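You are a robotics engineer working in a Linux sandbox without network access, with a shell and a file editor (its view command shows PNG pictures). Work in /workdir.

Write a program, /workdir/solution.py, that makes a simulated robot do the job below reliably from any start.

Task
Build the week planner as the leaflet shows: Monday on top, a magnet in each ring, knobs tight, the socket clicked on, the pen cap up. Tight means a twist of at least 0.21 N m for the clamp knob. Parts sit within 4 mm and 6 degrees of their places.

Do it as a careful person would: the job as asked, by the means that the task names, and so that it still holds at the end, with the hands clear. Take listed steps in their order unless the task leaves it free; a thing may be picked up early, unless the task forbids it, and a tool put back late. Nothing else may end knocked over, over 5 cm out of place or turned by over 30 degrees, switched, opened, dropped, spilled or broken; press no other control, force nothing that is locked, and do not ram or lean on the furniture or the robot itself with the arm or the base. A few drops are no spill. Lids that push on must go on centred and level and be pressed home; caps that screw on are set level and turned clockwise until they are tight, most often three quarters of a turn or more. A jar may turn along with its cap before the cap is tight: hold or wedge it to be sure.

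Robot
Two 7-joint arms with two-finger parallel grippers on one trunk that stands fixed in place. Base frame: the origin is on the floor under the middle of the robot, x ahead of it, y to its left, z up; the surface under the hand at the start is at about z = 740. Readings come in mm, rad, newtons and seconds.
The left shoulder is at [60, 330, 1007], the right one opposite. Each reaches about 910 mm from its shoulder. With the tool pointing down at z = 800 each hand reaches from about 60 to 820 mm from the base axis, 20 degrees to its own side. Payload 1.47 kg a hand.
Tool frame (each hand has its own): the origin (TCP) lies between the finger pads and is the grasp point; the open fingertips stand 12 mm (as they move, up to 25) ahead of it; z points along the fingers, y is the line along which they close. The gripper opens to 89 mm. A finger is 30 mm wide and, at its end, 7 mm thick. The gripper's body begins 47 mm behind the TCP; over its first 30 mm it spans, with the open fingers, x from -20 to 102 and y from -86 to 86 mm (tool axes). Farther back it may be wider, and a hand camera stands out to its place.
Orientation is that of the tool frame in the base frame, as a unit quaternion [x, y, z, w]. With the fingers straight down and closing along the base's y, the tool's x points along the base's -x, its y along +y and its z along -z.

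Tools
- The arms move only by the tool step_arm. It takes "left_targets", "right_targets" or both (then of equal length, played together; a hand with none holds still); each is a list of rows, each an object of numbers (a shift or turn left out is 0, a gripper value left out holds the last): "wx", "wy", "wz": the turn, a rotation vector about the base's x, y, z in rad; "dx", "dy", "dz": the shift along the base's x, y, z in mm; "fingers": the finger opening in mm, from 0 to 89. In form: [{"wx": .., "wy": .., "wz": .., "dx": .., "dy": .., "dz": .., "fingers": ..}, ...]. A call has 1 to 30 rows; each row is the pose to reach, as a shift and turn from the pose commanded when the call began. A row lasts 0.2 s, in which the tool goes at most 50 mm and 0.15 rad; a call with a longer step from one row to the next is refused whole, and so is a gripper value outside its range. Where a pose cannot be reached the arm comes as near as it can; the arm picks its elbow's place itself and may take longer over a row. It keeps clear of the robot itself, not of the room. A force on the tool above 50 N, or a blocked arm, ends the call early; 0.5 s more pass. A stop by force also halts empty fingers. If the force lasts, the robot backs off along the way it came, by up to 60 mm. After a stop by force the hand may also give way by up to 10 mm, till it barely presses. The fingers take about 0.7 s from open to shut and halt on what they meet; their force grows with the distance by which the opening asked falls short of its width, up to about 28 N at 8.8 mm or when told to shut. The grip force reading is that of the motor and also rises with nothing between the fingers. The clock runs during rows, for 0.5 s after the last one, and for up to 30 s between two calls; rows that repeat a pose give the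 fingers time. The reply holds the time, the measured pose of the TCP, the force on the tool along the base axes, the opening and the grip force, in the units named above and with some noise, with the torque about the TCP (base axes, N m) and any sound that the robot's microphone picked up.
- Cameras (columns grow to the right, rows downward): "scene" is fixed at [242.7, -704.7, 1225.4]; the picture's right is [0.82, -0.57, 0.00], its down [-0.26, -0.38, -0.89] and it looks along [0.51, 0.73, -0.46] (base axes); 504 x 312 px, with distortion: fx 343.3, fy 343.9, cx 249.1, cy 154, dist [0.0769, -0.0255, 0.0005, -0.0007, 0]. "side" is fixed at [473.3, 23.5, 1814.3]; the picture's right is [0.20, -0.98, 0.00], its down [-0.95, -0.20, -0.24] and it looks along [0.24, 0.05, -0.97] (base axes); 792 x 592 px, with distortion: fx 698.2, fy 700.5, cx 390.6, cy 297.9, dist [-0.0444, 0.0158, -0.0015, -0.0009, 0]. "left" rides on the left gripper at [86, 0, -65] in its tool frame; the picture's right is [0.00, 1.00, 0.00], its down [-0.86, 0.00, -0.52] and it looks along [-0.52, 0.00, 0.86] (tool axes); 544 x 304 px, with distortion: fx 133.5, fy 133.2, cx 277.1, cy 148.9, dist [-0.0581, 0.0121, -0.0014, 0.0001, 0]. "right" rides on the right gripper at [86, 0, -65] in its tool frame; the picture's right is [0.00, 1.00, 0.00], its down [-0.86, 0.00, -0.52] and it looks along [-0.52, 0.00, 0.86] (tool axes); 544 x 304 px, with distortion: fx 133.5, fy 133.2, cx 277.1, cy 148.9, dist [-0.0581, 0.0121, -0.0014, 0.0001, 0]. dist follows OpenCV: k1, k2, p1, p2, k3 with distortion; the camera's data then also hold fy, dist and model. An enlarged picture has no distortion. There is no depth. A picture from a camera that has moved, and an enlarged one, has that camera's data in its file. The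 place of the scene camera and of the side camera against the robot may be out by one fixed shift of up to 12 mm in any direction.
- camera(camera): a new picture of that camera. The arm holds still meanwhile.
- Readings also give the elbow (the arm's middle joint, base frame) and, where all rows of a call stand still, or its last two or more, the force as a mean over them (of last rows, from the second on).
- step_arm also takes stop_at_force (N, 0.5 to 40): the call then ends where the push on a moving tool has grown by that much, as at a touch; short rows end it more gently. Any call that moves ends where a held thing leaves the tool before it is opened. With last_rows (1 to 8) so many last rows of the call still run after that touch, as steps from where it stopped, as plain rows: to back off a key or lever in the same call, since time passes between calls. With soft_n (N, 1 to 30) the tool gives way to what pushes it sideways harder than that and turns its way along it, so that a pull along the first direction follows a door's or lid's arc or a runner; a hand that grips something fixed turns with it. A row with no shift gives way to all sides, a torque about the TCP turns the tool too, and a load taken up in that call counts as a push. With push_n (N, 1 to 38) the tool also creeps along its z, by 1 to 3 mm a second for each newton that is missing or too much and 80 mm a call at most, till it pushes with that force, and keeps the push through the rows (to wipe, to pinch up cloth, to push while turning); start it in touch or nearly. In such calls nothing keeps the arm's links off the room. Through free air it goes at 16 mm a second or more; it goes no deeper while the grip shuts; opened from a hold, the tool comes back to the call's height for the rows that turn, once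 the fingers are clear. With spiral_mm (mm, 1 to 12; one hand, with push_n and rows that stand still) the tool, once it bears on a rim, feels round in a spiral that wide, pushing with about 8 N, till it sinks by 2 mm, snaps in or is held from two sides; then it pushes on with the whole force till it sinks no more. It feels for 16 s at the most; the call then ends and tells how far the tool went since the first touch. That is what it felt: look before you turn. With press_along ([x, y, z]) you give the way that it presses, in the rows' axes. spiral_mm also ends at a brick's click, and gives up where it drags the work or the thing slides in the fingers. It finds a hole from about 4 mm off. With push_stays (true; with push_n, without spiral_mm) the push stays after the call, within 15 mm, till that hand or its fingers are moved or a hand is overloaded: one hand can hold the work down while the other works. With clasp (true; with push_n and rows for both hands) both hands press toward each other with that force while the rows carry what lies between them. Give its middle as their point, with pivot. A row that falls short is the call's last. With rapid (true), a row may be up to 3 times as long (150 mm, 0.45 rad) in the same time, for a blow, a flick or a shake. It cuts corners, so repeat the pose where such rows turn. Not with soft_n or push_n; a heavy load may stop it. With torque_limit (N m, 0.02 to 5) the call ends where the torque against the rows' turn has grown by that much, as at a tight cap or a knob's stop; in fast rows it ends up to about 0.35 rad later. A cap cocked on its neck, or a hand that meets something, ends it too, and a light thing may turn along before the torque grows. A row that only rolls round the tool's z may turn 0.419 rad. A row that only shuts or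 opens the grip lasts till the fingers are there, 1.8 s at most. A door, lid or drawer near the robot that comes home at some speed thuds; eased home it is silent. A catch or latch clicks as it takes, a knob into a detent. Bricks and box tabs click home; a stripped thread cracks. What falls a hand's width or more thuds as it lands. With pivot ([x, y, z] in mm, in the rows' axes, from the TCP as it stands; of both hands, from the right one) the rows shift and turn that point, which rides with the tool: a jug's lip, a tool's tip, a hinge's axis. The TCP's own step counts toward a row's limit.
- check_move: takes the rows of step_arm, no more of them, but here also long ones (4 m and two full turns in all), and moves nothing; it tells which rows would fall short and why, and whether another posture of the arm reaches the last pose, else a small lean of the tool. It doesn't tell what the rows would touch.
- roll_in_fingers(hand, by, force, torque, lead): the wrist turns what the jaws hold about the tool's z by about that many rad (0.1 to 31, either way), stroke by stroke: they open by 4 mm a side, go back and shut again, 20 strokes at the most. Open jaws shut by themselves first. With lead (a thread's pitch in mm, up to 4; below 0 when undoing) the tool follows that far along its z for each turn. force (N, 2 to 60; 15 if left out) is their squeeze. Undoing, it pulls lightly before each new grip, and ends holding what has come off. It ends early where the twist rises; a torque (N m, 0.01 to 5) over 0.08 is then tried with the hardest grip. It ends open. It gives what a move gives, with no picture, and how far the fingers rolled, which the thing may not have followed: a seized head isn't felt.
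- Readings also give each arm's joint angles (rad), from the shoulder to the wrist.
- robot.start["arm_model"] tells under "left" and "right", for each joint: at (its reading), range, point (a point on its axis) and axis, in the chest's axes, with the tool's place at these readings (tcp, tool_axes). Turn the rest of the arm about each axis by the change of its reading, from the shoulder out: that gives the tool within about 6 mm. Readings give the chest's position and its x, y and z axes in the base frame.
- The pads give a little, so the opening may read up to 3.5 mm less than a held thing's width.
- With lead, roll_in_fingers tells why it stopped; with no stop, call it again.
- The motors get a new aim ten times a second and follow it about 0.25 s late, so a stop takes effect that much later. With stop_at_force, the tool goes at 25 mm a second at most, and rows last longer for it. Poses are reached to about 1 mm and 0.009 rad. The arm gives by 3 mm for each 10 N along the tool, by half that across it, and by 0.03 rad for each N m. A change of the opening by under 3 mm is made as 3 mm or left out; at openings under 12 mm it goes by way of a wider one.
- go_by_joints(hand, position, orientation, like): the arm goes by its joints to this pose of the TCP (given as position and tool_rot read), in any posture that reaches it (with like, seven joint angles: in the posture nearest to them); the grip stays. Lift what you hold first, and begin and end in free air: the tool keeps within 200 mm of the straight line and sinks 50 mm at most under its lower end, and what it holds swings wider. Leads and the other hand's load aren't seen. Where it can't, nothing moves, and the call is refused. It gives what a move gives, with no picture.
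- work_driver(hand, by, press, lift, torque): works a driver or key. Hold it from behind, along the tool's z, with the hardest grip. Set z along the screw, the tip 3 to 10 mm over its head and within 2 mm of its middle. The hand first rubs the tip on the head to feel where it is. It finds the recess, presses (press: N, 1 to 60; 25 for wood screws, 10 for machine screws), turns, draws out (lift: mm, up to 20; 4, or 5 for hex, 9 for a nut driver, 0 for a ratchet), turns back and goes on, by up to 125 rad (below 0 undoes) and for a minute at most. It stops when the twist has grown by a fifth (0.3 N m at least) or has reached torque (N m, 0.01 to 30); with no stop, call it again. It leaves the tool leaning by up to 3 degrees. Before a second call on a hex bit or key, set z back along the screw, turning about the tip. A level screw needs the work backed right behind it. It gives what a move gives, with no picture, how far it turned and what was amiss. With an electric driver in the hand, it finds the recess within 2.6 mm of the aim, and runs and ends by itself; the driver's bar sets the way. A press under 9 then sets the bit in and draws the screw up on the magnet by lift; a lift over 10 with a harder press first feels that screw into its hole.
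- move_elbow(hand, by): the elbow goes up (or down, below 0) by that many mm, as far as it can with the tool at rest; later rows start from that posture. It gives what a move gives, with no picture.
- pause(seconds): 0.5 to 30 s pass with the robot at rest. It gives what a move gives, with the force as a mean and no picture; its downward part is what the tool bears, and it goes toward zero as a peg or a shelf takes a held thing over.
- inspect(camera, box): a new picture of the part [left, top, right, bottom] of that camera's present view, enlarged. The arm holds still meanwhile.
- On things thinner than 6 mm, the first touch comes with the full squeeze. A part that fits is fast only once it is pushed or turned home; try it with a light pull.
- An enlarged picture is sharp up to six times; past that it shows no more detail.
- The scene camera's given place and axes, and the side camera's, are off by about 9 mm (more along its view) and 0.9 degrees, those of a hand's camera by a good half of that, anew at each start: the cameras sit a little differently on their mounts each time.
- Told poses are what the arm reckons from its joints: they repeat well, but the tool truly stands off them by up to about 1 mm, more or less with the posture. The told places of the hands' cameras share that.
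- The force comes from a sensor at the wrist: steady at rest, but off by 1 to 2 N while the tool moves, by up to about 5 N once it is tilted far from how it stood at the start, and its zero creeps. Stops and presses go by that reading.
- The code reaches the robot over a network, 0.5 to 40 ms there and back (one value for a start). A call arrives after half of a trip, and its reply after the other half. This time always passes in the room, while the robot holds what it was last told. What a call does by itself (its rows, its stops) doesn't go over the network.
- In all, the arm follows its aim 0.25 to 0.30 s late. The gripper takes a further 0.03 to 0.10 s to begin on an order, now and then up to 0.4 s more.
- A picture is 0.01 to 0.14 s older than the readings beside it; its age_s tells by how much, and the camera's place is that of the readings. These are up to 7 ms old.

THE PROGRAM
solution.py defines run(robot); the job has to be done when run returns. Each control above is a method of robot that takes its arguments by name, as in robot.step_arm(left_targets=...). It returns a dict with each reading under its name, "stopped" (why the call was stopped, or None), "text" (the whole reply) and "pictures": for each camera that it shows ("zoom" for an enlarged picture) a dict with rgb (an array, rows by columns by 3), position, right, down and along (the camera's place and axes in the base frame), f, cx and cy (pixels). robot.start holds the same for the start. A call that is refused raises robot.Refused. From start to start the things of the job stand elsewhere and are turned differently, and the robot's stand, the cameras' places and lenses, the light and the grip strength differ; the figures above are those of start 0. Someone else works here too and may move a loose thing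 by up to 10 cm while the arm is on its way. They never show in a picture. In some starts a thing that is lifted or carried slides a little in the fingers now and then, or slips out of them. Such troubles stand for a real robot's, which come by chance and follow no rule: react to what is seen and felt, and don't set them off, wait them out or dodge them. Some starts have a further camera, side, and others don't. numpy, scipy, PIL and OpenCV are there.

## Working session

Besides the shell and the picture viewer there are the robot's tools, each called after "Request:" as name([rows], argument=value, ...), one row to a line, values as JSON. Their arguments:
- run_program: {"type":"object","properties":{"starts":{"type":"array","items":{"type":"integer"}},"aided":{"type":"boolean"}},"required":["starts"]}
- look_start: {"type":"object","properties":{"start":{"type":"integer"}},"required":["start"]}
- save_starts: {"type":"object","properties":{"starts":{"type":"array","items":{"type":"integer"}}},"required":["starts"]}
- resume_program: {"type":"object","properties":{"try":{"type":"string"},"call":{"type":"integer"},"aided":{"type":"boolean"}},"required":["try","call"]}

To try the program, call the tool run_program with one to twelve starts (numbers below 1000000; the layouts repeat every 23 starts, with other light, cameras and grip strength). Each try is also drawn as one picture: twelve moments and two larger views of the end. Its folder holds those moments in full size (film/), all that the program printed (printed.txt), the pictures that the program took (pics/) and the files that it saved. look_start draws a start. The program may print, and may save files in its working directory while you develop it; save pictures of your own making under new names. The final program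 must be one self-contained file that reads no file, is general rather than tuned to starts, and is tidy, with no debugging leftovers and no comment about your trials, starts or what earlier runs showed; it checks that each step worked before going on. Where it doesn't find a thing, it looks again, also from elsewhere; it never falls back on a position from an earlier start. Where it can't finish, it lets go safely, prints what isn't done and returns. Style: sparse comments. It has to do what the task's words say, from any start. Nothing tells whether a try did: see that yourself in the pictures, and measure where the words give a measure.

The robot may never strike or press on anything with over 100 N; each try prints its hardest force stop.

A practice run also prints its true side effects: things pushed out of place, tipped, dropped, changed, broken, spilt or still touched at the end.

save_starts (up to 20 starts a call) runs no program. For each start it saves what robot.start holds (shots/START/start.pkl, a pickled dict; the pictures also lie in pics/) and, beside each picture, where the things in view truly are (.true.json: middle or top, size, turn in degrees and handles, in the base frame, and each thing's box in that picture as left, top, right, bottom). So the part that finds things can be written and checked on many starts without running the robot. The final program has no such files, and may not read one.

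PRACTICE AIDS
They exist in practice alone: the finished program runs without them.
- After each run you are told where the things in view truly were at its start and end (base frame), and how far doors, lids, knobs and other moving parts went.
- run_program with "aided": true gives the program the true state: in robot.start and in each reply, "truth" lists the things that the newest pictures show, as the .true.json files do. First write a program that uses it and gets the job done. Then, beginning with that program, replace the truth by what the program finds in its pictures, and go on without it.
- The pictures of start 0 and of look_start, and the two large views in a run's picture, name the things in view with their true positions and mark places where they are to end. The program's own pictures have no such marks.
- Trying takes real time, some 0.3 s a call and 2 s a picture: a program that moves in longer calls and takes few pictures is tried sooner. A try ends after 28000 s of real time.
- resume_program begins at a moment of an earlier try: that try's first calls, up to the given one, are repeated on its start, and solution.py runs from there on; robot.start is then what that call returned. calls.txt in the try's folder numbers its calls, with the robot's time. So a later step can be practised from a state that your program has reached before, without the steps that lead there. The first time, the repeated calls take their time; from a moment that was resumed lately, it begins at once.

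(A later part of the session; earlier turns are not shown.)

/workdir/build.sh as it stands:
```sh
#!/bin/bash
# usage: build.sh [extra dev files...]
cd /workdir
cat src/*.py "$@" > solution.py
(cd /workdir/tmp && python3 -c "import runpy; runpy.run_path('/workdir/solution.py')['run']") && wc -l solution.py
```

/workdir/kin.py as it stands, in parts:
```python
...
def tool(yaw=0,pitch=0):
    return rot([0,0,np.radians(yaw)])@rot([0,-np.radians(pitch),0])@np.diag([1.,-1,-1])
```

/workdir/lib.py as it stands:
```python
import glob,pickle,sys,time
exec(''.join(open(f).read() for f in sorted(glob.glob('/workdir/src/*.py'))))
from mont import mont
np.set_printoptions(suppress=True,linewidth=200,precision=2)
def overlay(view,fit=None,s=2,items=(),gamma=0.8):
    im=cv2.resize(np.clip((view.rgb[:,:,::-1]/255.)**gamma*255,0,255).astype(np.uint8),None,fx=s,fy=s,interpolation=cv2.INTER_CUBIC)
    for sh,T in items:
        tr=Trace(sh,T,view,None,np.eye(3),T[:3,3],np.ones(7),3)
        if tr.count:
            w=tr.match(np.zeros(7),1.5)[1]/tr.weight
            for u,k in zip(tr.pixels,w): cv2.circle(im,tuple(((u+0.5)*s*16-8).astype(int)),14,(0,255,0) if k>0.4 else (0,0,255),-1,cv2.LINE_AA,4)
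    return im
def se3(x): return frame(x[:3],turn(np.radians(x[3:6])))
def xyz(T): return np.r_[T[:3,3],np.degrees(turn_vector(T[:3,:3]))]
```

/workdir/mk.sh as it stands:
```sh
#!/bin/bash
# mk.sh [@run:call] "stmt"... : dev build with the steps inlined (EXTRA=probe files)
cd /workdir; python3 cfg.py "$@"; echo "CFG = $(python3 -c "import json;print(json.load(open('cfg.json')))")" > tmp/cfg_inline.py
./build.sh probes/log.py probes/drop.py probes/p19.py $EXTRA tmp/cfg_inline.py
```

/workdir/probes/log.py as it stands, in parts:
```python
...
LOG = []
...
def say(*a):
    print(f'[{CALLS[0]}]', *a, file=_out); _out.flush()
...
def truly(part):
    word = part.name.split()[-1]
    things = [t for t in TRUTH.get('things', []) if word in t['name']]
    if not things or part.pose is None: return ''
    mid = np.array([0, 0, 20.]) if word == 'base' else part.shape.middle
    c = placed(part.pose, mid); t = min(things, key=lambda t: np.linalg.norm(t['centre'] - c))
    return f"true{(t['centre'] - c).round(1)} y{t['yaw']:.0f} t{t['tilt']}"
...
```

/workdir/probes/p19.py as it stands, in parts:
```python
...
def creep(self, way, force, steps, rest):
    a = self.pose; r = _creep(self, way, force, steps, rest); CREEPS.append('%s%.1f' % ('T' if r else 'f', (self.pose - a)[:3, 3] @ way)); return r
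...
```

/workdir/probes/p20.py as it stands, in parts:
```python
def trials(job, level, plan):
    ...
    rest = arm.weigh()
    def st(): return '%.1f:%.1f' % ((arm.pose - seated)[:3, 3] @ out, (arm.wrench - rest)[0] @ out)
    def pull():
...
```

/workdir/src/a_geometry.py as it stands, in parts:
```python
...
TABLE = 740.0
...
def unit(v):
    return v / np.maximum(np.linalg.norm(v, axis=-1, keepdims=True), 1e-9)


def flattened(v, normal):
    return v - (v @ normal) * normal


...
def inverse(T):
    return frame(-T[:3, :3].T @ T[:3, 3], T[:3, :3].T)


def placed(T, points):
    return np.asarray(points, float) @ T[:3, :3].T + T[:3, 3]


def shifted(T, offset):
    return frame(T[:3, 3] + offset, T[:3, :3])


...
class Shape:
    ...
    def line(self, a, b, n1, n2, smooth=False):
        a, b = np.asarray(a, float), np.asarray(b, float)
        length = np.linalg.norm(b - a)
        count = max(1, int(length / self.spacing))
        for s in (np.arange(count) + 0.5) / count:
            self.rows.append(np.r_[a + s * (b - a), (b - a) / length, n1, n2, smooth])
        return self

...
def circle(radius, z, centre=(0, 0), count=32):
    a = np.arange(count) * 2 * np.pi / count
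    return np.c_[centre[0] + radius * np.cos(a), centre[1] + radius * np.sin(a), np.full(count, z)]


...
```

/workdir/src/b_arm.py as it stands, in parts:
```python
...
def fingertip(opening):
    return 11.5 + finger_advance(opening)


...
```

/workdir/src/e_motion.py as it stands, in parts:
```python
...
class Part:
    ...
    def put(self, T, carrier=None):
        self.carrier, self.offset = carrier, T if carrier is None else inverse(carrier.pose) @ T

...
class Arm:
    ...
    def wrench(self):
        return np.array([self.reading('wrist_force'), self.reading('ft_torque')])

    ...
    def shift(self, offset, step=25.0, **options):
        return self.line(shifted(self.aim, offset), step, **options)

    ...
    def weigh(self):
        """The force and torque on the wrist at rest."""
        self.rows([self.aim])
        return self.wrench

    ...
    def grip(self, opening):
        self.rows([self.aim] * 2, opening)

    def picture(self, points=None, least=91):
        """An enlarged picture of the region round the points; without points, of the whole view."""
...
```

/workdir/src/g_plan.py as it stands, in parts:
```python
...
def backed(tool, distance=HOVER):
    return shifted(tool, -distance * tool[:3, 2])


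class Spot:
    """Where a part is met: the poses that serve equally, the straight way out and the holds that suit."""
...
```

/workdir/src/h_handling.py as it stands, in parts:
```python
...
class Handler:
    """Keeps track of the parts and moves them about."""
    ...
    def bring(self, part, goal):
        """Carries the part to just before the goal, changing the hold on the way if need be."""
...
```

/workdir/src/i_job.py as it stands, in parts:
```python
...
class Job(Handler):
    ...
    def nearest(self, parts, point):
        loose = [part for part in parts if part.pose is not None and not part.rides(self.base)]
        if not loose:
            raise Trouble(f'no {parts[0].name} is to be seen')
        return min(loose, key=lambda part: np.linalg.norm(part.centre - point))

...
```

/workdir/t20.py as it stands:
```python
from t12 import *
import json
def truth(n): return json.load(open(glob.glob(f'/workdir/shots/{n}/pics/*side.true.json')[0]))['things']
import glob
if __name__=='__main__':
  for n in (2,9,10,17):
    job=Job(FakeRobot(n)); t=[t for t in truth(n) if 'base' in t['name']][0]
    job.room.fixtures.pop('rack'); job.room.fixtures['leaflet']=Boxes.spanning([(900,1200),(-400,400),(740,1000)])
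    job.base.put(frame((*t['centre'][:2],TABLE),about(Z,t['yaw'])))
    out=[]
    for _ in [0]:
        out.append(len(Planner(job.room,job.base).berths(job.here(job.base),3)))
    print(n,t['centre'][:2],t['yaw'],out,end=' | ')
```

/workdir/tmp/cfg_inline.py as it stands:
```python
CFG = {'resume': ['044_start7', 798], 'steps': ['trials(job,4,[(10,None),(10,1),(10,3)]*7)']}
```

```bash
cd /workdir && sed -n '260,500p' src/h_handling.py | cut -c1-200
```

```text
            arm.line(backed(tool))
            raise Trouble(f'the {part.name} is not between the fingers')
        part.put(arm.pose @ inverse(hold.tool), arm)
        part.hold, part.looks = hold, None
        self.look_in_hand(arm, part)
        if isinstance(giver, Arm):
            giver.grip(min(giver.width + 16, 89))
            giver.line(backed(giver.aim))
            self.park(giver)
        else:
            arm.shift(berth.spot.lift, 15)
        self.look_in_hand(arm, part)

    def carry(self, part, berth):
        """Brings the held part to where its straight way into the spot begins."""
        arm = berth.arm
        tool = berth.pose @ inverse(part.offset)
        self.make_way(arm.other, tool[:3, 3])
        arm.travel(shifted(tool, berth.spot.lift), [tool, berth.spot.way_out(tool)])
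        self.look_in_hand(arm, part)

    def bring(self, part, goal):
        """Carries the part to just before the goal, changing the hold on the way if need be."""
        if part.pose is None:
            raise Trouble(f'the {part.name} is not to be seen')
        if isinstance(part.carrier, Arm):
            berth = Planner(self.room, part).berth(part.carrier, part.hold, goal)
            if berth:
                self.carry(part, berth)
                return berth
            self.put_away(part.carrier, part)
        for _ in range(4):
            planner, start = Planner(self.room, part), self.here(part)
            legs = planner.direct(start, goal)
            if not legs and part.kind.slender:
                legs = planner.handover(start, goal)
            if legs:
                for leg in legs:
                    self.take(part, leg)
                    self.carry(part, leg.leave)
                return legs[-1].leave
            if not planner.berths(start, 1):
                self.clear_round(part)
                continue
            yaws = (0, 90, 180, 270)[:1 if part.kind.round and part.pose[2, 2] > 0.9 else 4]
            legs = planner.relay(start, self.free_spots(part, RELAY_POINTS, part.kind.ups, yaws), goal)
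            if not legs and part.pose[2, 2] < -0.9:
                on_side = self.free_spots(part, RELAY_POINTS, part.kind.ups[1:], yaws)
                legs = next(filter(None, (planner.direct(start, stop) for stop in on_side)), [])
            if not legs:
                break
            self.take(part, legs[0])
            self.carry(part, legs[0].leave)
            self.set_down(part, legs[0].leave)
        raise Trouble(f'there is no way to bring the {part.name} to its place')

    def attempt(self, step, *arguments):
        """Runs a step; after a mishap it frees the hands, looks round again and repeats it."""
        for mishaps in itertools.count():
            try:
                if mishaps:
                    self.recover()
                return step(*arguments)
            except Trouble:
                if mishaps == RETRIES:
                    raise

    def recover(self):
        for arm in self.room.arms:
            self.free_hand(arm)
        self.survey()

    def free_hand(self, arm):
        """Puts down what the hand holds and draws it back from whatever is near."""
        for part in [part for part in self.room.parts if part.carrier is arm]:
            self.put_away(arm, part)
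        if arm.hand_boxes().at(arm.pose).clearance(arm.obstacles()) < 8:
            arm.line(backed(arm.aim), 10, stop_at_force=10)

    def stand_clear(self):
        for step, arm in itertools.product((self.free_hand, self.park), self.room.arms):
            with contextlib.suppress(Trouble):
                step(arm)

    def put_away(self, arm, part):
        """Sets a held part down wherever its hold allows."""
        if not part.hold.fits(arm.width):
            return part.put(None)
        planner, kind = Planner(self.room, part), part.kind
        near = [np.clip(part.centre[:2], (0, -450), (620, 450)), *RELAY_POINTS]
        for rise in (0, 5, 12, 24):
            for spot in self.free_spots(part, near, kind.ups, (0, 90, 45, 135)):
                for poses in (spot.poses, [T @ flip for T in spot.poses for flip in kind.lookalikes]):
                    berth = planner.berth(arm, part.hold, Spot([shifted(T, rise * Z) for T in poses]))
                    if berth:
                        self.carry(part, berth)
                        return self.set_down(part, berth)
        raise Trouble(f'there is no room to put the {part.name} down')

    def insert(self, part, goal, depth, suits=lambda hold: True, press=5.0, slack=3.0):
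        """Brings a part over a seat of this depth and lowers it in; where it catches on the rim, it tries round about."""
        spot, offsets = Spot([goal @ spin for spin in part.kind.spins], (depth + ABOVE_RIM) * Z, suits), list(SEARCH)
        for _ in range(3):
            berth = self.bring(part, spot)
            arm, goal, rim = berth.arm, berth.pose, shifted(berth.pose, depth * Z)
            lowered = arm.body().at(frame(-spot.lift))
            points = np.vstack([placed(T, part.kind.inner[:30]) for T in (part.pose, rim, goal)])
            line = arm.pose[:3, 1] * (1 if part.kind.slender else 0.2)
            self.watch(arm.other, points, line, [part], [lowered, lowered.at(frame(-HOVER * arm.pose[:3, 2]))])
            aside = unit(np.cross(Z, arm.pose[:3, 1]))
            while offsets and self.line_up(part, rim):
                across, along = offsets.pop(0)
                if self.lower(part, shifted(goal, across * aside + along * np.cross(aside, Z)), depth, press) < slack:
                    return berth
                arm.shift((goal[2, 3] - part.pose[2, 3]) * Z + spot.lift, 8)
                part.check_held()
            if not offsets:
                break
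        raise Trouble(f'the {part.name} does not go in')

    @staticmethod
    def lower(part, goal, depth, press):
        """Moves a held part to its seat in small steps, giving way sideways, till it bears; tells what is left to go."""
        arm, tool, up = part.carrier, goal @ inverse(part.offset), goal[:3, 2]
        arm.line(shifted(tool, (depth + ABOVE_RIM) * up), 10)
        rest, height, nudges = arm.weigh(), depth + 3, 0
        arm.line(shifted(tool, (depth + 4) * up), 5, stop_at_force=5)
        while height > -6:
            stopped = arm.line(shifted(tool, height * up), 4, stop_at_force=press + 3)
            force, torque = arm.wrench - rest
            push, reached = force @ up, (part.pose - goal)[:3, 3] @ up
            side = force - push * up
            if reached > 4.5 and (stopped or push > 3.5 or abs(torque @ tool[:3, 1]) > 0.25 and push > 1.2):
                if np.linalg.norm(side) < 0.5 or nudges == 4:
                    break
                tool, height, nudges = shifted(tool, 0.8 * unit(side)), reached - 0.3, nudges + 1
            elif stopped or push > press:
                break
            else:
                tool = shifted(tool, 0.2 * (side - np.clip(side, -0.6, 0.6)))
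                height -= 1 if height > depth - 6 or height < 4.5 else min(height - 4, 10)
        return (part.pose - goal)[:3, 3] @ up

    def clear_round(self, part):
        """Drags a flat part into the open, or moves aside the neighbour that keeps the fingers off a part."""
        if np.ptp(placed(part.pose, part.shape.corners)[:, 2]) < 10 and self.drag(part):
            return
        loose = [other for other in self.room.parts[1:] if other.carrier is None and other.pose is not None]
        for other in sorted(loose, key=lambda p: p.boxes.clearance(part.boxes, 99))[:4]:
            if other is not part and Planner(self.room, part, [other]).berths(self.here(part), 1):
                return self.move_aside(other, part.boxes)
        raise Trouble(f'the {part.name} is out of reach')

    def drag_ways(self, part):
        """Ways into the open for a flat part, first along its length and then nearer: the corner and the end."""
        fixtures, along = self.room.fixtures, part.pose[:3, :3] @ part.kind.long
        others = Boxes.join([fixtures['rack'], fixtures['leaflet'], self.room.boxes([part])])
        least, planner = min(part.boxes.clearance(others), 6) - 1.5, Planner(self.room, part)
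        ways = itertools.product(range(-300, 301, 20), range(-40, 200, 20))
        for slide, pull in sorted(ways, key=lambda way: np.abs(way).sum()):
            corner, end = slide * along, slide * along - pull * X
            offsets = [*np.linspace(0 * X, corner, 12), *np.linspace(corner, end, 6)]
            if (self.on_table(part, shifted(part.pose, end)) and part.boxes.at(frame(end)).clearance(others) > 15
                    and all(part.boxes.at(frame(offset)).clearance(others) > least for offset in offsets)
                    and planner.berths(Spot([shifted(part.pose, end + 20 * X)]), 1)):
                yield corner, end, offsets

    def drag(self, part):
        """Slides a flat part into the open with two fingertips pressed on its top; tells whether there was a way."""
        start, along, opening = part.pose, part.pose[:3, :3] @ part.kind.long, 70
        top = np.r_[part.centre[:2], placed(start, part.shape.corners)[:, 2].max()]
        ahead = heading(np.cross(along, Z)) % 180
        for corner, end, offsets in itertools.islice(self.drag_ways(part), 12):
            for pitch, yaw, arm in itertools.product((15, 30), (ahead, ahead - 180), self.room.arms):
                R = tool_axes(yaw, pitch)
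                tool, obstacles = frame(top - R @ (-16, 0, fingertip(opening)), R), arm.obstacles([part])
                poses = [shifted(tool, offset) for offset in (50 * Z, 0 * Z, corner, end, end + 50 * Z)]
                room = min(gripper_boxes(opening).at(shifted(tool, offset)).clearance(obstacles) for offset in offsets)
                if room > 2 and len(arm.postures(poses, obstacles, 10)[1]):
                    self.make_way(arm.other, top)
                    arm.travel(poses[0], poses[1:], opening=opening)
                    self.look_at(arm, part)
                    tool = part.pose @ inverse(start) @ tool
                    arm.line(shifted(tool, 8 * Z))
                    arm.line(shifted(tool, -5 * Z), 1, stop_at_force=7)
                    if not arm.shift(corner, 10):
                        arm.shift(end - corner, 10)
                    arm.shift(50 * Z)
                    part.put(shifted(part.pose, end))
                    self.look_at(arm, part)
                    return True
        return False

    def move_aside(self, part, away_from=None):
        planner, start = Planner(self.room, part), self.here(part)
        up = max(part.kind.ups, key=lambda v: abs(v @ part.pose[2, :3]))
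        up = up * np.sign(up @ part.pose[2, :3])
        yaw = heading(part.pose[:3, :3] @ part.kind.resting(up)[0, :3])
        near = [np.clip(part.centre[:2], (0, -450), (620, 450)), *RELAY_POINTS]
        for spot in self.free_spots(part, near, [up], [yaw], away_from):
            for leg in planner.direct(start, spot):
                self.take(part, leg)
                self.carry(part, leg.leave)
                return self.set_down(part, leg.leave)
        raise Trouble(f'the {part.name} cannot be moved aside')

    def let_go(self, part, berth, carrier=None):
        arm = berth.arm
        part.put(berth.pose, carrier)
        arm.grip(berth.opening)
        arm.line(berth.spot.way_out(arm.aim), 20)

    def set_down(self, part, berth):
        arm = berth.arm
        tool = berth.pose @ inverse(part.offset)
        if not arm.line(shifted(tool, 5 * Z), 5, stop_at_force=8):
            arm.line(shifted(tool, -1.5 * Z), 1, stop_at_force=6)
        self.let_go(part, berth)
        self.look_at(arm, part)

    def free_spots(self, part, near, ups, yaws, away_from=None):
        """Clear places on the table, nearest first to each of the given points in turn."""
        taken = Boxes.join([self.room.boxes([part]), self.reserved, self.room.fixtures['leaflet'],
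                            self.room.fixtures['rack'], away_from or self.reserved])
        grid = np.array([(x, y) for x in np.arange(self.edge + 40, 800, 20) for y in range(-560, 580, 20)])
        for (up, yaw), point in itertools.product(itertools.product(ups, yaws), near):
            for x, y in grid[np.argsort(np.linalg.norm(grid - point, axis=1))[:250]]:
                T = part.kind.resting(up, x, y, yaw)
                if self.on_table(part, T) and part.shape.boxes.at(T).clearance(taken) > 27:
                    yield Spot([T @ spin for spin in part.kind.spins])
                    break

    def on_table(self, part, T):
        x, y, _ = placed(T, part.shape.corners).T
        return x.min() > self.edge + 22 and y.min() > WORK_AREA[0] and y.max() < WORK_AREA[1]

    def here(self, part):
        """The spot where a part lies, with a lift that takes it out of any seat."""
        others = self.room.boxes([other for other in self.room.parts if other is part or other.rides(part)])
        lift = next((z for z in range(45, 200, 15) if part.boxes.at(frame(z * Z)).clearance(others) > 1), 45)
        return Spot([part.pose @ spin for spin in part.kind.spins], (lift + 10 * (lift > 45)) * Z, loose=True)
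```

```bash
cd /workdir && grep -n -A22 "^def magnet_kind" src/d_kit.py | cut -c1-200; grep -n -A32 "^class Hold" src/*.py | cut -d: -f2- | cut -c1-200 | sed 's/^src[^ ]*py-//' ; grep -h -A22 "^def fingertip" src/*.py | cut -c1-200; cat probes/p19.py | cut -c1-220
```

```text
203:def magnet_kind():
204-    shape = Shape(1.5).cone((11, 11), (0, 3.4))
205-    for radii, heights in (((11, 6.9), (3.4, 6)), ((6.9, 6.9), (6, 16.7)), ((6.9, 8), (16.7, 18.6))):
206-        shape.cone(radii, heights, rims=(False, False))
207-    shape.cone((8, 8), (18.6, 22.6), rims=(False, True))
208-    kind = Kind(shape, 'red', [Z, (1, 0, -0.16)], True, 1).pinch(Y, 16, [(0, 0, 20)], -Z, 45, (11, 7, 4))
209-    kind.pinch(Y, 16, [(0, 0, 27)], -kind.ups[1], 15, (5, 3), 1.5)
210-    return kind.pinch(Y, 22, [(0, 0, 2)], Z, 60, (6,), 2.0)
211-
212-
213-def eraser_kind():
214-    shape = Shape().box((-35, 35), (-16.7, 16.7), (0.3, 4)).box((-35, 35), (-16.7, 16.7), (4, 25.5))
215-    kind = Kind(shape, 'light', [Z, Y], symmetry=2)
216-    for side in (-1, 1):
217-        kind.mark((-28, 28), (16.7 * side,) * 2, (1.5, 3), side * Y, 'darker')
218-        kind.mark((35 * side,) * 2, (-12, 12), (1.5, 3), side * X, 'darker')
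219-    kind.pinch(X, 70, [(0, 0, 17)], -Z, 180, (8, 3, -3))
220-    return kind.pinch(Y, 33, [(0, 0, 15)], -Z, 180, (9, 3, -3)).pinch(Z, 26, [(0, 0, 13)], Y, 180, (9, 3))
221-
222-
223-def socket_kind():
224-    shape = Shape(1.5).cone((12.9, 12.9), (0.2, 47.8)).loop(circle(8.7, 47.8), Z).loop(circle(7, 0.2), -Z)
225-    return Kind(shape, 'teal', [Z, X], True, 1).pinch(Y, 26, [(0, 0, 34)], -Z, 180, (10, 5))
12:class Hold:
 the tool's pose in the part's frame, and the width between the pads.
14-
15-    A loose part may also be met with the tool leaning, as the closing fingers then turn it into line.
16-    """
17-

19-        self.tool, self.width, self.cost, self.leans = tool, width, cost, leans
20-

22-        return opening > max(self.width - 4.5, 2)
23-
24-

26-    """What a sort of part looks like, how it can lie on the table and how it can be held."""
27-

29-        self.shape, self.colour, self.round, self.shiny = shape.done(), colour, round_, shiny
30-        self.holds, self.marks, self.ups, self.cradle = [], [], [unit(np.array(up, float)) for up in ups], cradle
31-        self.long = long = Z if round_ else np.eye(3)[np.argmax(shape.high - shape.low)]
32-        self.slender = (shape.high - shape.low) @ long > 5 * np.median(shape.high - shape.low)
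33-        across = X if long[2] else Z
34-        self.lookalikes = [turned(np.eye(4), about(across, flip) @ about(long, roll), shape.middle)
35-                           for roll in np.arange(0, 360, 360 / rolls) for flip in (0, 180)]
36-        self.spins = [frame(R=about(Z, angle)) for angle in np.arange(0, 360, 360 / (24 if round_ else symmetry))]
37-        cloud = np.random.default_rng(0).uniform(shape.low, shape.high, (400, 3))
80]
39-

41-        """Adds holds that close along the axis, the fingers pointing within spread degrees of toward."""
42-        opened = gripper_boxes(min(width + 7, 89))
43-        for angle, sign, (k, depth) in itertools.product(range(-spread, min(spread + 1, 180), 15), (1, -1),

def fingertip(opening):
    return 11.5 + finger_advance(opening)


def gripper_boxes(opening):
    a, tip = opening / 2, fingertip(opening)
    finger = np.array([[(-16, 16), (a, a + 7), (tip - 42, tip)],
                       [(-8.5, 8.5), (a + 7, a + 14.5), (tip - 45, tip - 8)],
                       [(-14.5, 14.5), (min(a + 3, 14), a + 18), (-47, min(tip - 38, -36 if a > 25 else 0))],
                       [(-7, 7), (a + 14, a + 32), (-60, tip - 42)],
                       [(-7, 7), (a + 14, 57 + 0.34 * opening), (-85, tip - 54)]])
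    body = [[(-24, 24), (-53, 53), (-80, -45)], [(-36, 36), (-53, 53), (-150, -80)],
            [(-59, -30), (-25, 25), (-120, -78)], [(70, 111), (-16, 16), (-100, -58)],
            [(36, 80), (-7, 7), (-125, -85)]]
    return Boxes.spanning(np.concatenate([finger, finger * [[1], [-1], [1]], body]))


def finger_outline(opening):
    """Edges of the two fingers that the hand's own camera sees against the table."""
    lines = [((15.91, 6.9, -2 if opening > 70 else 1), (15.91, 6.9, 7.5), X, Y),
             ((15.18, 2.6, 10.21), (15.18, 6.2, 10.21), X, Z), ((-10, 0, 10.54), (10, 0, 10.54), -Y, Z),
             ((-14.53, 0, -25), (-14.53, 0, 6), -Y, -X)]
    if opening < 70:
import json
_creep, CREEPS = Arm.creep, []
def creep(self, way, force, steps, rest):
    a = self.pose; r = _creep(self, way, force, steps, rest); CREEPS.append('%s%.1f' % ('T' if r else 'f', (self.pose - a)[:3, 3] @ way)); return r
Arm.creep = creep
_cling = Job.make_cling
def make_cling(magnet, out, rest):
    arm = magnet.carrier
    try: return _cling(magnet, out, rest)
    finally: say('  cling', *CREEPS, (arm.wrench[0] - rest).round(1)); CREEPS.clear()
Job.make_cling = staticmethod(make_cling)
_stick = Job.stick_magnet
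def stick(self, level):
    _stick(self, level); ring = self.strips[level].pose @ self.rings[level]
    if TRUTH:
        m, s = (min((t for t in TRUTH['things'] if w in t['name']), key=lambda t: np.linalg.norm(t['centre'] - ring[:3, 3]), default=None) for w in ('magnet', 'strip'))
        if m and s: say('  MAGNET', ((m['centre'] - ring[:3, 3]) - (s['centre'] - self.strips[level].centre)).round(1), 'tilt', m['tilt'], 'yaw', round(m['yaw'] % 180))
Job.stick_magnet = stick
_click = Job.click_socket
def click(self):
    rec = []
    def c(*a, **k): r = Room.call(self.room, *a, **k); rec.append(max((a.wrench[0][2], a.pose[2, 3]) for a in self.room.arms)); return r
    self.room.call = c
    try: return _click(self)
    finally: del self.room.call; say('  socket', self.room.snaps, ' '.join('%.0f:%.1f' % (f, z - TABLE) for f, z in rec if f > 3))
Job.click_socket = click
def crash(): say('CRASH', ' | '.join(l.strip() for l in traceback.format_exc().split('\n') if '~~' not in l and '^^' not in l)[-500:])
def main(robot):
    global Job
    cfg = CFG
    job = make_job(robot, cfg.get('resume')); N = int(os.getcwd().split('start')[-1]); S = list(job.steps()); attempt = job.attempt
    def logged(step, *a):
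        i = next(i for i, s in enumerate(S) if s[1:] == (step, *a))
        say('STEP', i, S[i][0], 't', round(job.room.readings['t']), 'real', round(time.time() - T0)); attempt(step, *a); checkpoint(job, '')
    job.attempt = logged
    def go(*ix):
        for i in ix: job.attempt(*S[i][1:])
    def whole(first=0):
        global Job
        real, Job, job.steps = Job, lambda robot: job, lambda: S[first:]
        try: src_run(robot)
        finally: Job = real
        say('END t', round(job.room.readings['t']), 'real', round(time.time() - T0))
    def tolerant(first=0):
        for i in range(first, len(S)):
            try: go(i)
            except (Trouble, DeadEnd) as e:
                say('FAILED', i, e); print('FAILED', i, e)
                if i < 10: break
                job.recover()
        job.stand_clear(); say('END t', round(job.room.readings['t']), 'real', round(time.time() - T0))
    for line in cfg['steps']:
        try: exec(line, dict(globals(), job=job, N=N, go=go, whole=whole, tolerant=tolerant))
        except Exception: crash()
```

```bash
cd /workdir && cp -r src bak/src_08
cat > probes/p21.py <<'E'
_lih = Handler.look_in_hand
def lih(self, arm, part):
    if part.name == 'magnet' and part.looks is None:
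        pose = part.pose
        arm.grip(19)
        lean = arm.aim[2, 0]
        def corner(): return placed(arm.pose, (-16 * np.sign(lean), 0, fingertip(19)))
        off = flattened(corner() - pose[:3, 3], Z)
        if abs(lean) > 0.1: arm.shift(-off + 7 * unit(off))
        rest, rec = arm.weigh()[0], []
        for _ in range(14):
            arm.shift(-0.7 * Z); f = (arm.wrench[0] - rest)[2]; rec.append('%.1f:%.1f' % (corner()[2] - TABLE, f))
            if f > 2: break
        w = arm.width; arm.grip(4)
        say('TRIAL seat lean %.2f w %.1f' % (lean, w), *rec[-4:], 'shut %.1f:%.1f w %.1f' % (corner()[2] - TABLE, (arm.wrench[0] - rest)[2], arm.width))
        part.put(pose, arm)
    return _lih(self, arm, part)
Handler.look_in_hand = lih
def trials(job, level):
    ring = job.strips[level].pose @ job.rings[level]
    magnet, out = job.nearest(job.magnets, ring[:3, 3]), ring[:3, 2]
    spot = Spot([ring @ spin for spin in magnet.kind.spins[6::12]], 35 * out, lambda hold: hold.tool[2, 2] < -0.8)
    berth = job.bring(magnet, spot)
    arm, seated = berth.arm, berth.pose @ inverse(magnet.offset)
    rest = arm.weigh()
    def st(): return '%.1f:%.1f' % ((arm.pose - seated)[:3, 3] @ out, (arm.wrench - rest)[0] @ out)
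    def tr(): arm.picture(placed(ring, circle(30, 0))); return truly(magnet)
    def pull():
        for _ in range(8):
            arm.shift(0.8 * out)
            if (arm.wrench - rest)[0] @ out < -1.5: return 'CLING', st()
        return 'no', st()
    arm.line(shifted(seated, 8 * out), 8, stop_at_force=3)
    rec = []
    for _ in range(20):
        arm.shift(-0.8 * out); rec.append(st())
        if (arm.wrench - rest)[0] @ out > 1.2: break
    r = pull(); say('TRIAL level', level, *rec[3:], *r)
    if r[0] == 'CLING' and level < 2:
        rec = []
        for _ in range(8):
            arm.shift(0.8 * out); rec.append(st())
            if (arm.wrench - rest)[0] @ out > -0.7: break
        say('TRIAL   off', *rec)
    arm.creep(-out, 2, 20, rest[0]); arm.shift(-0.5 * out)
    rec = ['press', st(), tr()]
    magnet.put(berth.pose, job.base)
    for w in (19.5, 22.6, 26, 36):
        arm.grip(w); rec += ['| w%.1f' % arm.width, st(), tr()]
    say('TRIAL  ', *rec, len(LOG))
    arm.line(backed(arm.aim), 20)
E
EXTRA=probes/p21.py ./mk.sh @044_start7:798 "trials(job,0)" "trials(job,1)" "trials(job,2)" "trials(job,3)" "trials(job,4)"
```

```text
2488 solution.py
```

Request:
resume_program(try="044_start7", call=798, aided=true)

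```text
start 7: the program ran to its end; ended at 1609 s after 323 calls; force stops 1, the hardest at 50 N; side effects: none; picture: runs/048_start7/film.png
truly, at the start (base frame, mm): planner base middle [699.0, 53.0, 760.0], turned -115.0 degrees; grooved post middle [714.0, -154.0, 751.0], turned -82.0 degrees; grooved post middle [696.0, -228.0, 751.0], turned -89.0 degrees; head rail middle [666.0, -284.0, 750.0], turned 4.0 degrees; day strip middle [729.0, 360.0, 759.0], turned -90.0 degrees; pin magnet middle [559.0, 146.0, 751.0], turned -70.0 degrees; day strip middle [553.0, 373.0, 755.0], turned -90.0 degrees; pin magnet middle [531.0, 94.0, 751.0], turned -107.0 degrees; day strip middle [787.0, 340.0, 743.0], turned -91.0 degrees; pin magnet middle [531.0, 46.0, 751.0], turned -88.0 degrees; day strip middle [573.0, 353.0, 743.0], turned -90.0 degrees; pin magnet middle [555.0, -9.0, 751.0], turned -87.0 degrees; day strip middle [671.0, 333.0, 759.0], turned -105.0 degrees; pin magnet middle [535.0, -97.0, 751.0], turned -76.0 degrees; planner pen middle [825.0, 320.0, 751.0], turned -180.0 degrees; mini eraser middle [879.0, -278.0, 753.0], turned -8.0 degrees
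truly, at the end (base frame, mm): planner base middle [620.0, 21.0, 760.0], turned -90.0 degrees; grooved post middle [641.0, 136.0, 857.0], turned -91.0 degrees; grooved post middle [640.0, -94.0, 857.0], turned 90.0 degrees; head rail middle [641.0, 21.0, 944.0], turned 90.0 degrees; day strip middle [640.0, 20.0, 795.0], turned -90.0 degrees; pin magnet middle [626.0, -16.0, 915.0], turned -90.0 degrees; day strip middle [640.0, 19.0, 825.0], turned -90.0 degrees; pin magnet middle [626.0, 56.0, 824.0], turned -91.0 degrees; day strip middle [641.0, 21.0, 855.0], turned -90.0 degrees; pin magnet middle [607.0, -10.0, 767.0], turned 88.0 degrees; day strip middle [641.0, 20.0, 885.0], turned -90.0 degrees; pin magnet middle [626.0, 23.0, 884.0], turned 90.0 degrees; day strip middle [641.0, 19.0, 915.0], turned -90.0 degrees; pin magnet middle [626.0, -51.0, 856.0], turned -90.0 degrees; planner pen middle [825.0, 320.0, 751.0], turned -180.0 degrees; mini eraser middle [879.0, -278.0, 753.0], turned -8.0 degrees
```

```bash
cd /workdir && grep "TRIAL\|TROUBLE\|CRASH\|heard" runs/048*/dev.txt | cut -c1-400
```

```text
[817] TRIAL seat lean -0.50 w 19.5 2.3:1.0 2.0:1.8 1.9:1.8 1.6:4.2 shut 3.4:5.9 w 14.7
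[845] TRIAL level 0 4.3:-0.1 4.4:-0.1 3.4:-0.1 2.1:2.4 no 7.4:-0.1
[860] TRIAL   press 3.2:0.1 true[ 0.4  0.7 -0.6] y90 t88 | w20.7 3.2:-0.4 true[-7.8  1.4 -7.1] y95 t117 | w22.5 3.2:-0.4 true[-17.8   4.4 -28.1] y88 t180 | w26.4 3.1:-0.4 true[-17.8   4.4 -28.1] y88 t180 | w36.3 3.2:-0.3 true[-17.8   4.4 -28.1] y88 t180 9
[882] TRIAL seat lean -0.00 w 19.2 4.9:0.1 4.9:-0.1 4.7:1.9 4.6:3.8 shut 6.1:7.6 w 14.7
[905] TRIAL level 1 5.3:0.3 4.1:0.7 3.6:1.3 no 9.4:0.2
[923] TRIAL   press 4.1:1.9 true[ 1.4 -0.8 -1.2] y-94 t88 | w20.1 2.7:0.4 true[-3.7 -0.7 -0.9] y-91 t90 | w22.8 2.7:0.3 true[-3.7 -0.7 -0.9] y-91 t90 | w26.1 2.7:0.3 true[-3.7 -0.7 -0.9] y-91 t90 | w35.7 2.7:0.3 true[-3.7 -0.7 -0.9] y-91 t90 18
[944] TRIAL seat lean -0.00 w 18.9 6.0:0.0 4.9:0.2 4.6:1.5 4.4:2.5 shut 6.3:5.2 w 15.3
[971] TRIAL level 2 4.2:-0.1 4.4:-0.0 3.4:0.3 2.5:0.9 2.1:2.1 no 7.1:-0.2
[989] TRIAL   press 2.0:2.1 true[-0.8 -1.3  1.2] y-90 t90 | w19.5 0.5:0.1 true[-2.9 -0.8  0.8] y-90 t90 | w22.8 0.6:0.1 true[-2.9 -0.8  0.8] y-90 t90 | w25.5 0.6:0.2 true[-2.9 -0.8  0.8] y-90 t90 | w35.7 0.6:0.1 true[-2.9 -0.8  0.8] y-90 t90 27
[1012] TRIAL seat lean -0.00 w 18.9 5.3:-0.3 5.2:-0.1 4.9:1.7 4.8:2.5 shut 6.5:5.9 w 15.3
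[1039] TRIAL level 3 4.9:0.1 3.9:0.1 3.1:0.5 2.6:0.7 2.3:1.5 no 7.8:0.2
[1058] TRIAL   press 1.2:4.8 true[-0.5  1.4 -0.9] y90 t90 | w20.1 1.6:-0.0 true[-2.8  1.2 -1. ] y90 t90 | w22.8 1.7:0.0 true[-2.8  1.2 -1. ] y90 t90 | w26.1 1.6:0.0 true[-2.8  1.2 -1. ] y90 t90 | w36.0 1.7:-0.1 true[-2.8  1.2 -1. ] y90 t90 36
[1079] TRIAL seat lean 0.26 w 18.9 3.5:0.1 3.6:0.1 2.9:0.8 2.8:2.5 shut 4.3:4.7 w 15.3
[1102] TRIAL level 4 5.5:-0.2 4.2:0.1 3.6:0.7 2.8:1.2 CLING 6.1:-1.7
[1120] TRIAL   press 1.4:4.2 true[ 0.6 -1.4 -0.5] y-91 t90 | w20.1 1.1:-0.0 true[-2.8 -1.9 -0.1] y-90 t90 | w22.8 1.2:-0.0 true[-2.8 -1.9 -0.1] y-90 t90 | w26.1 1.2:-0.1 true[-2.8 -1.9 -0.1] y-90 t90 | w36.0 1.2:-0.2 true[-2.8 -1.9 -0.1] y-90 t90 45
```

```bash
cd /workdir && grep -n "limit\|stopped" runs/048*/dev.txt | cut -c1-200 | head -5; cat src/g_plan.py | cut -c1-200; sed -n 40,56p src/d_kit.py | cut -c1-200; cat d2.sh
```

```text
10:[837]   ~ step_arm stopped in row 1 (left hand): the force on the tool passed its limit at 50 N (the readings are from after the stop); the commanded pose is now the measured one


# ---------------------------------------------------------------- planning how to hold things

HOVER = 60.0


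def backed(tool, distance=HOVER):
    return shifted(tool, -distance * tool[:3, 2])


class Spot:
    """Where a part is met: the poses that serve equally, the straight way out and the holds that suit."""

    def __init__(self, poses, lift=45 * Z, suits=lambda hold: True, loose=False):
        self.poses, self.lift, self.suits, self.loose, self.known = poses, lift, suits, loose, {}

    def way_out(self, tool):
        """Where the empty hand goes: back along its fingers, or up out of a deep seat."""
        return shifted(tool, self.lift) if np.linalg.norm(self.lift) > 62 and tool[2, 2] < -0.8 else backed(tool)


class Berth:
    """One arm's way to take or leave a part at a spot with one hold."""

    def __init__(self, arm, hold, spot, pose, grasp, opening, postures, costs):
        self.arm, self.hold, self.spot, self.pose, self.grasp, self.opening = arm, hold, spot, pose, grasp, opening
        self.postures, self.costs, self.cost = postures, costs, costs.min() + hold.cost / 2


class Leg:
    """A carry by one arm from one berth to another."""

    def __init__(self, take, leave):
        costs = (take.costs[:, None] + leave.costs + 1.5 * effort(take.postures[:, None], leave.postures)
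                 + 0.5 * effort(take.postures, take.arm.joints)[:, None])
        twist = gap(take.pose @ take.grasp, leave.pose @ leave.grasp)[1]
        self.take, self.leave, self.cost = take, leave, costs.min() + take.hold.cost + twist / 200
        self.like = take.postures[costs.min(1).argmin()]


def total_cost(legs):
    return sum(leg.cost for leg in legs)


class Planner:
    """Finds holds, and stops on the way, with which a part gets from where it is to where it belongs."""

    def __init__(self, room, part, ignore=()):
        self.room, self.part = room, part
        self.holds = sorted(part.kind.holds, key=lambda hold: hold.cost)
        skip = [other for other in room.parts if other is part or other.rides(part) or other in ignore]
        self.obstacles = Boxes.join([*room.fixtures.values(), room.boxes(skip)])

    def opening(self, hold, tool, spot):
        """The widest opening with which the hand comes and goes untouched, and the room that it has."""
        shut = gripper_boxes(hold.width)
        if any(shut.at(shifted(tool, spot.lift * s)).clearance(self.obstacles, 5) < 1 for s in (0, 0.3, 0.6, 1)):
            return None, 0
        for spare in (20, 13, 8):
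            opening = min(hold.width + spare, 89)
            hand = gripper_boxes(opening)
            way = (spot.way_out(tool) - tool)[:3, 3]
            room = min(hand.at(shifted(tool, s * way)).clearance(self.obstacles, 9) for s in (0, 0.2, 0.5, 1))
            if room > 1 + spare / 8:
                return opening, min(room, spare / 2)
        return None, 0

    def berth(self, arm, hold, spot):
        """The cheapest way for this arm to meet the part at the spot with this hold, if there is any."""
        if (arm, hold) not in spot.known:
            grasps = [hold.tool, *hold.leans * spot.loose] if spot.suits(hold) else []
            found = (self.berth_with(arm, hold, spot, grasp) for grasp in grasps)
            spot.known[arm, hold] = next(filter(None, found), None)
        return spot.known[arm, hold]

    def berth_with(self, arm, hold, spot, grasp):
        tools = [pose @ grasp for pose in spot.poses]
        stretch = np.array([np.linalg.norm(backed(tool, 247)[:3, 3] - arm.chain.points[1]) for tool in tools])
        found, tried = [], 0
        for i in np.argsort(np.abs(stretch - 470)):
            tool = tools[i]
            if stretch[i] > 715 or tool[2, 2] > 0.3 or len(found) > 2 or tried > 5:
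                continue
            opening, room = self.opening(hold, tool, spot)
            if opening is not None:
                tried += 1
                postures, costs = arm.postures([tool, shifted(tool, spot.lift), spot.way_out(tool)], self.obstacles, 10)
                if len(costs):
                    costs += 2 / (room + 1) + (grasp is not hold.tool)
                    found.append(Berth(arm, hold, spot, spot.poses[i], grasp, opening, postures, costs))
        return min(found, key=lambda berth: berth.cost, default=None)

    def berths(self, spot, limit=30):
        """For each arm, the berths at the spot with the best holds."""
        return [berth for arm in self.room.arms
                for berth in itertools.islice(filter(None, (self.berth(arm, h, spot) for h in self.holds)), limit)]

    def direct(self, start, end, choices=None, enough=8):
        """The cheapest single carry from start to end, as a list of one leg or none."""
        found = []
        first, second = (start, end) if len(start.poses) < len(end.poses) else (end, start)
        for hold, arm in choices or itertools.product(self.holds, self.room.arms):
            if len(found) >= enough and hold.cost > found[-1].take.hold.cost + 0.01 or len(found) >= 3 * enough:
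                break
            if end.suits(hold) and self.berth(arm, hold, first) and self.berth(arm, hold, second):
                found.append(Leg(self.berth(arm, hold, start), self.berth(arm, hold, end)))
        return sorted(found, key=lambda leg: leg.cost)[:1]

    def relay(self, start, stops, end):
        """Two carries, with a new hold taken at one of the stops."""
        choices = [[(b.hold, b.arm) for b in sorted(self.berths(spot), key=lambda b: b.hold.cost)] for spot in (start, end)]
        found = []
        for stop in stops if all(choices) else ():
            legs = self.direct(start, stop, choices[0], 3)
            legs += self.direct(stop, end, choices[1], 3) if legs else []
            found += [legs] * (len(legs) == 2)
            if len(found) >= 4:
                break
        return min(found, key=total_cost, default=[])

    def handover(self, start, end):
        """Two carries, with the part passed from hand to hand."""
        pairs = [(a, b) for a in self.berths(start) for b in self.berths(end) if a.arm is not b.arm]
        found = []
        for a, b in sorted(pairs, key=lambda pair: pair[0].cost + pair[1].cost):
            tools = [a.hold.tool, b.hold.tool]
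            hands = [Boxes.join(gripper_boxes(c.hold.width + 20).at(backed(c.hold.tool, s)) for s in (0, HOVER)) for c in (a, b)]
            span = backed(tools[0], 200)[:3, 3] - backed(tools[1], 200)[:3, 3]
            if np.linalg.norm(span) < 220 or hands[0].clearance(hands[1]) < 16:
                continue
            middle = (tools[0][:3, 3] + tools[1][:3, 3]) / 2
            for ahead, at in (((0.5, 0, -1), (590, 0, TABLE + 170)), ((1, 0, -0.5), (590, 0, TABLE + 200)),
                              ((0.5, 0, -1), (520, 0, TABLE + 290)), ((1, 0, -0.5), (580, 0, TABLE + 340))):
                R = Rotation.align_vectors([a.arm.side * Y, unit(np.array(ahead, float))],
                                           [unit(span), tools[0][:3, 2] + tools[1][:3, 2]])[0].as_matrix()
                spot = Spot([frame(at - R @ middle, R)], 0 * Z)
                if self.part.shape.boxes.at(spot.poses[0]).clearance(self.obstacles) > 25:
                    give, take = self.berth(a.arm, a.hold, spot), self.berth(b.arm, b.hold, spot)
                    if give and take:
                        found.append([Leg(a, give), Leg(take, b)])
                        break
            if len(found) >= 6:
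                break
        return min(found, key=total_cost, default=[])
    def pinch(self, axis, width, points, toward, spread, depths, cost=0.0, leans=()):
        """Adds holds that close along the axis, the fingers pointing within spread degrees of toward."""
        opened = gripper_boxes(min(width + 7, 89))
        for angle, sign, (k, depth) in itertools.product(range(-spread, min(spread + 1, 180), 15), (1, -1),
                                                         enumerate(depths)):
            z = about(axis, angle) @ toward
            R = np.c_[np.cross(sign * axis, z), sign * axis, z]
            for point in np.array(points, float):
                tool = frame(point + z * (depth - fingertip(width)), R)
                if opened.at(tool).clearance(self.shape.boxes) > 0.4:
                    askew = abs((angle + 45) % 90 - 45) / 90
                    lever = np.linalg.norm(point - self.shape.middle) / 70
                    leaning = [turned(tool, about(self.long, s * lean), point) for lean in leans for s in (1, -1)]
                    self.holds.append(Hold(tool, width, cost + 0.5 * k + askew + lever ** 2, leaning))
        return self

    def mark(self, x, y, z, normal, look, expected=1.0):
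#!/bin/bash
# d2.sh layouts... : dry runs on two cores
export OMP_NUM_THREADS=1 OPENBLAS_NUM_THREADS=1; cd /workdir
printf '%s\n' "$@" | xargs -P 2 -I{} sh -c 'python3 dry.py {} 2>&1 | tail -5' | cut -c1-600
```

```bash
cd /workdir && cat dry.py | cut -c1-230
```

```text
"""dry.py LAYOUT.. : kinematic rehearsal without vision"""
from t20 import *
import traceback
LAY=pickle.load(open('/workdir/layouts.pkl','rb')); VERB='v' in sys.argv
def say(*a):
    if VERB: print('   ',*a)
import lib; lib.say=lambda *a: None
class Dry(FakeRobot):
    class Refused(Exception): pass
    def __init__(s,n): super().__init__(n); s.floor=dict(left=0,right=0); s.t=0; s.calls=0
    def reply(s,hand,q,T,w=None):
        s.t+=1.5; s.calls+=1
        r={'t':s.t,'stopped':None,'text':'rose to the torque\nheard: snap',hand+'_joint angles':q,hand+'_position':T[:3,3],hand+'_tool_rot':Rotation.from_matrix(T[:3,:3]).as_quat()}
        if w is not None:
            if w>s.floor[hand]: s.floor[hand]=0
            r[hand+'_grip_width']=max(w,s.floor[hand])
        return r
    def go_by_joints(s,hand,position,orientation,like): return s.reply(hand,np.array(like),frame(position,Rotation.from_quat(orientation).as_matrix()))
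    def roll_in_fingers(s,hand,**k): a=getattr(s.room,hand); return s.reply(hand,a.joints,a.pose,44)
    def step_arm(s,left_targets=None,right_targets=None,**k):
        a=s.room.left if left_targets else s.room.right; rows=left_targets or right_targets
        P=[frame(a.aim[:3,3]+[r['dx'],r['dy'],r['dz']],turn([r['wx'],r['wy'],r['wz']])@a.aim[:3,:3]) for r in rows]
        tr,good=a.chain.follow([a.joints],P)
        if max(max(np.divide(gap(A,B),(49,8.5))) for A,B in zip([a.aim]+P,P))>1: s.notes.append('LONGROW:'+s.step)
        if not good[0]: s.notes.append('short:'+s.step)
        return s.reply(a.hand,tr[0,-1],P[-1],rows[-1].get('fingers'))
def pose_words(T): return f'{T[:3,3].round().astype(int)} z{T[:3,2].round(2)} x{T[:3,0].round(1)}'
def leg_words(l): return f'{l.take.arm.hand} c{l.cost:.1f} h{l.take.hold.tool[:3,3].round()} o{l.take.opening} {pose_words(l.take.pose @ l.take.grasp)} -> {pose_words(l.leave.pose @ l.leave.grasp)}'
_take=Handler.take
def take(s,part,leg):
    say('TAKE',part.name,leg_words(leg)); r=s.room.robot; r.takes+=1; g=leg.take.arm.grip
    def grip(o): r.floor[leg.take.arm.hand]=leg.take.hold.width; g(o)
    leg.take.arm.grip=grip
    try: _take(s,part,leg)
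    finally: del leg.take.arm.grip
Handler.take=take
nop=lambda *a,**k: None
Handler.look_at=Handler.look_in_hand=Handler.confirm=Handler.survey=nop; Handler.line_up=lambda *a: True
def lower(part,goal,*a,**k): part.carrier.line(goal@inverse(part.offset)); return 0
Handler.lower=staticmethod(lower)
class V0:
    def __init__(s,arm): s.pose=arm.pose@arm.mount
Handler.view_on_site=lambda s,arm,*a: V0(arm)
exec(open('/workdir/dry_hooks.py').read())
def setup(n):
    robot=Dry(n); job=Job(robot); robot.room=room=job.room; robot.notes=[]; robot.takes=0; robot.step=''; L=LAY[n%23]; job.edge=487
    room.fixtures['rack']=Boxes.spanning([[(602,758),y,(TABLE,TABLE+z)] for y,z in (((270,440),4),((270,290),17),((420,440),17))]); room.fixtures['leaflet']=Boxes(**L['leaflet'])
    by=lambda w:[t for t in L['truth'] if w in t['name']]
    def put(p,t,up,yaw):
        T=p.kind.resting(np.array(up,float),*t['centre'][:2],yaw); p.put(shifted(T,(t['foot_top_z'][0]-TABLE)*Z))
    t=by('base')[0]; job.base.put(frame((*t['centre'][:2],TABLE),about(Z,t['yaw'])))
    for p,t in zip(job.posts,by('post')):
        put(p,t,Y,t['yaw']+90)
        if p.pose[1,0]>0: put(p,t,-Y,t['yaw']+90)
        if p.pose[0,2]<0: p.put(p.pose@p.kind.lookalikes[1])
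    put(job.rail,by('rail')[0],Z,by('rail')[0]['yaw'])
    for p,t in zip(job.strips,by('strip')):
        up=Z if t['tilt']<45 else Y if (n%23,p.kind.colour) in ((7,'green'),(12,'pink')) else -Y
        put(p,t,up,t['yaw'])
        if p.pose[1,0]>0: put(p,t,up,t['yaw']+180)
    for p,t in zip(job.magnets,by('magnet')): put(p,t,Z,0)
    t=(by('eraser') or [dict(centre=[860,-340,753],yaw=0,foot_top_z=[740])])[0]; put(job.eraser,t,Z,t['yaw'])
    put(job.pen,dict(centre=[825,320,751],foot_top_z=[743]),X,90)
    if job.pen.pose[1,2]>0: job.pen.put(job.pen.pose@job.pen.kind.lookalikes[1])
    for p,T in zip(job.knobs,L['knobs']+[job.knobs[0].kind.resting(Z,530,-420),job.knobs[0].kind.resting(Z,620,-430)]): p.put(T)
    job.socket.put((L['socket']+[job.socket.kind.resting(Z,740,-350)])[0])
    job.park(room.left); room.right.travel(frame((600,30,TABLE+280),tool_axes(0,30)))
    return job
def rehearse(n,upto=99):
    job=setup(n); r=job.room.robot; out=[]; t0=time.time()
    for i,(name,step,*a) in enumerate(list(job.steps())[:upto]):
        if i==0: continue
        r.step=str(i); r.takes=0; say('STEP',i,name); t1=time.process_time()
        try: step(*a)
        except Trouble as e:
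            out.append(f'{i}:FAIL({e})')
            try: job.recover()
            except Trouble as e: out.append(f'RECOVER({e})'); break
            continue
        if r.takes>1 or time.process_time()-t1>25: out.append(f'{i}:{r.takes}'+(f'/{time.process_time()-t1:.0f}s' if time.process_time()-t1>25 else ''))
    if upto==99: print(n,job.base.pose[:2,3].round(),*out,*set(r.notes),r.calls,f'{time.time()-t0:.0f}s',flush=True)
    return job
if __name__=='__main__':
    for n in sys.argv[1:]:
        if n.isdigit(): rehearse(int(n))
```

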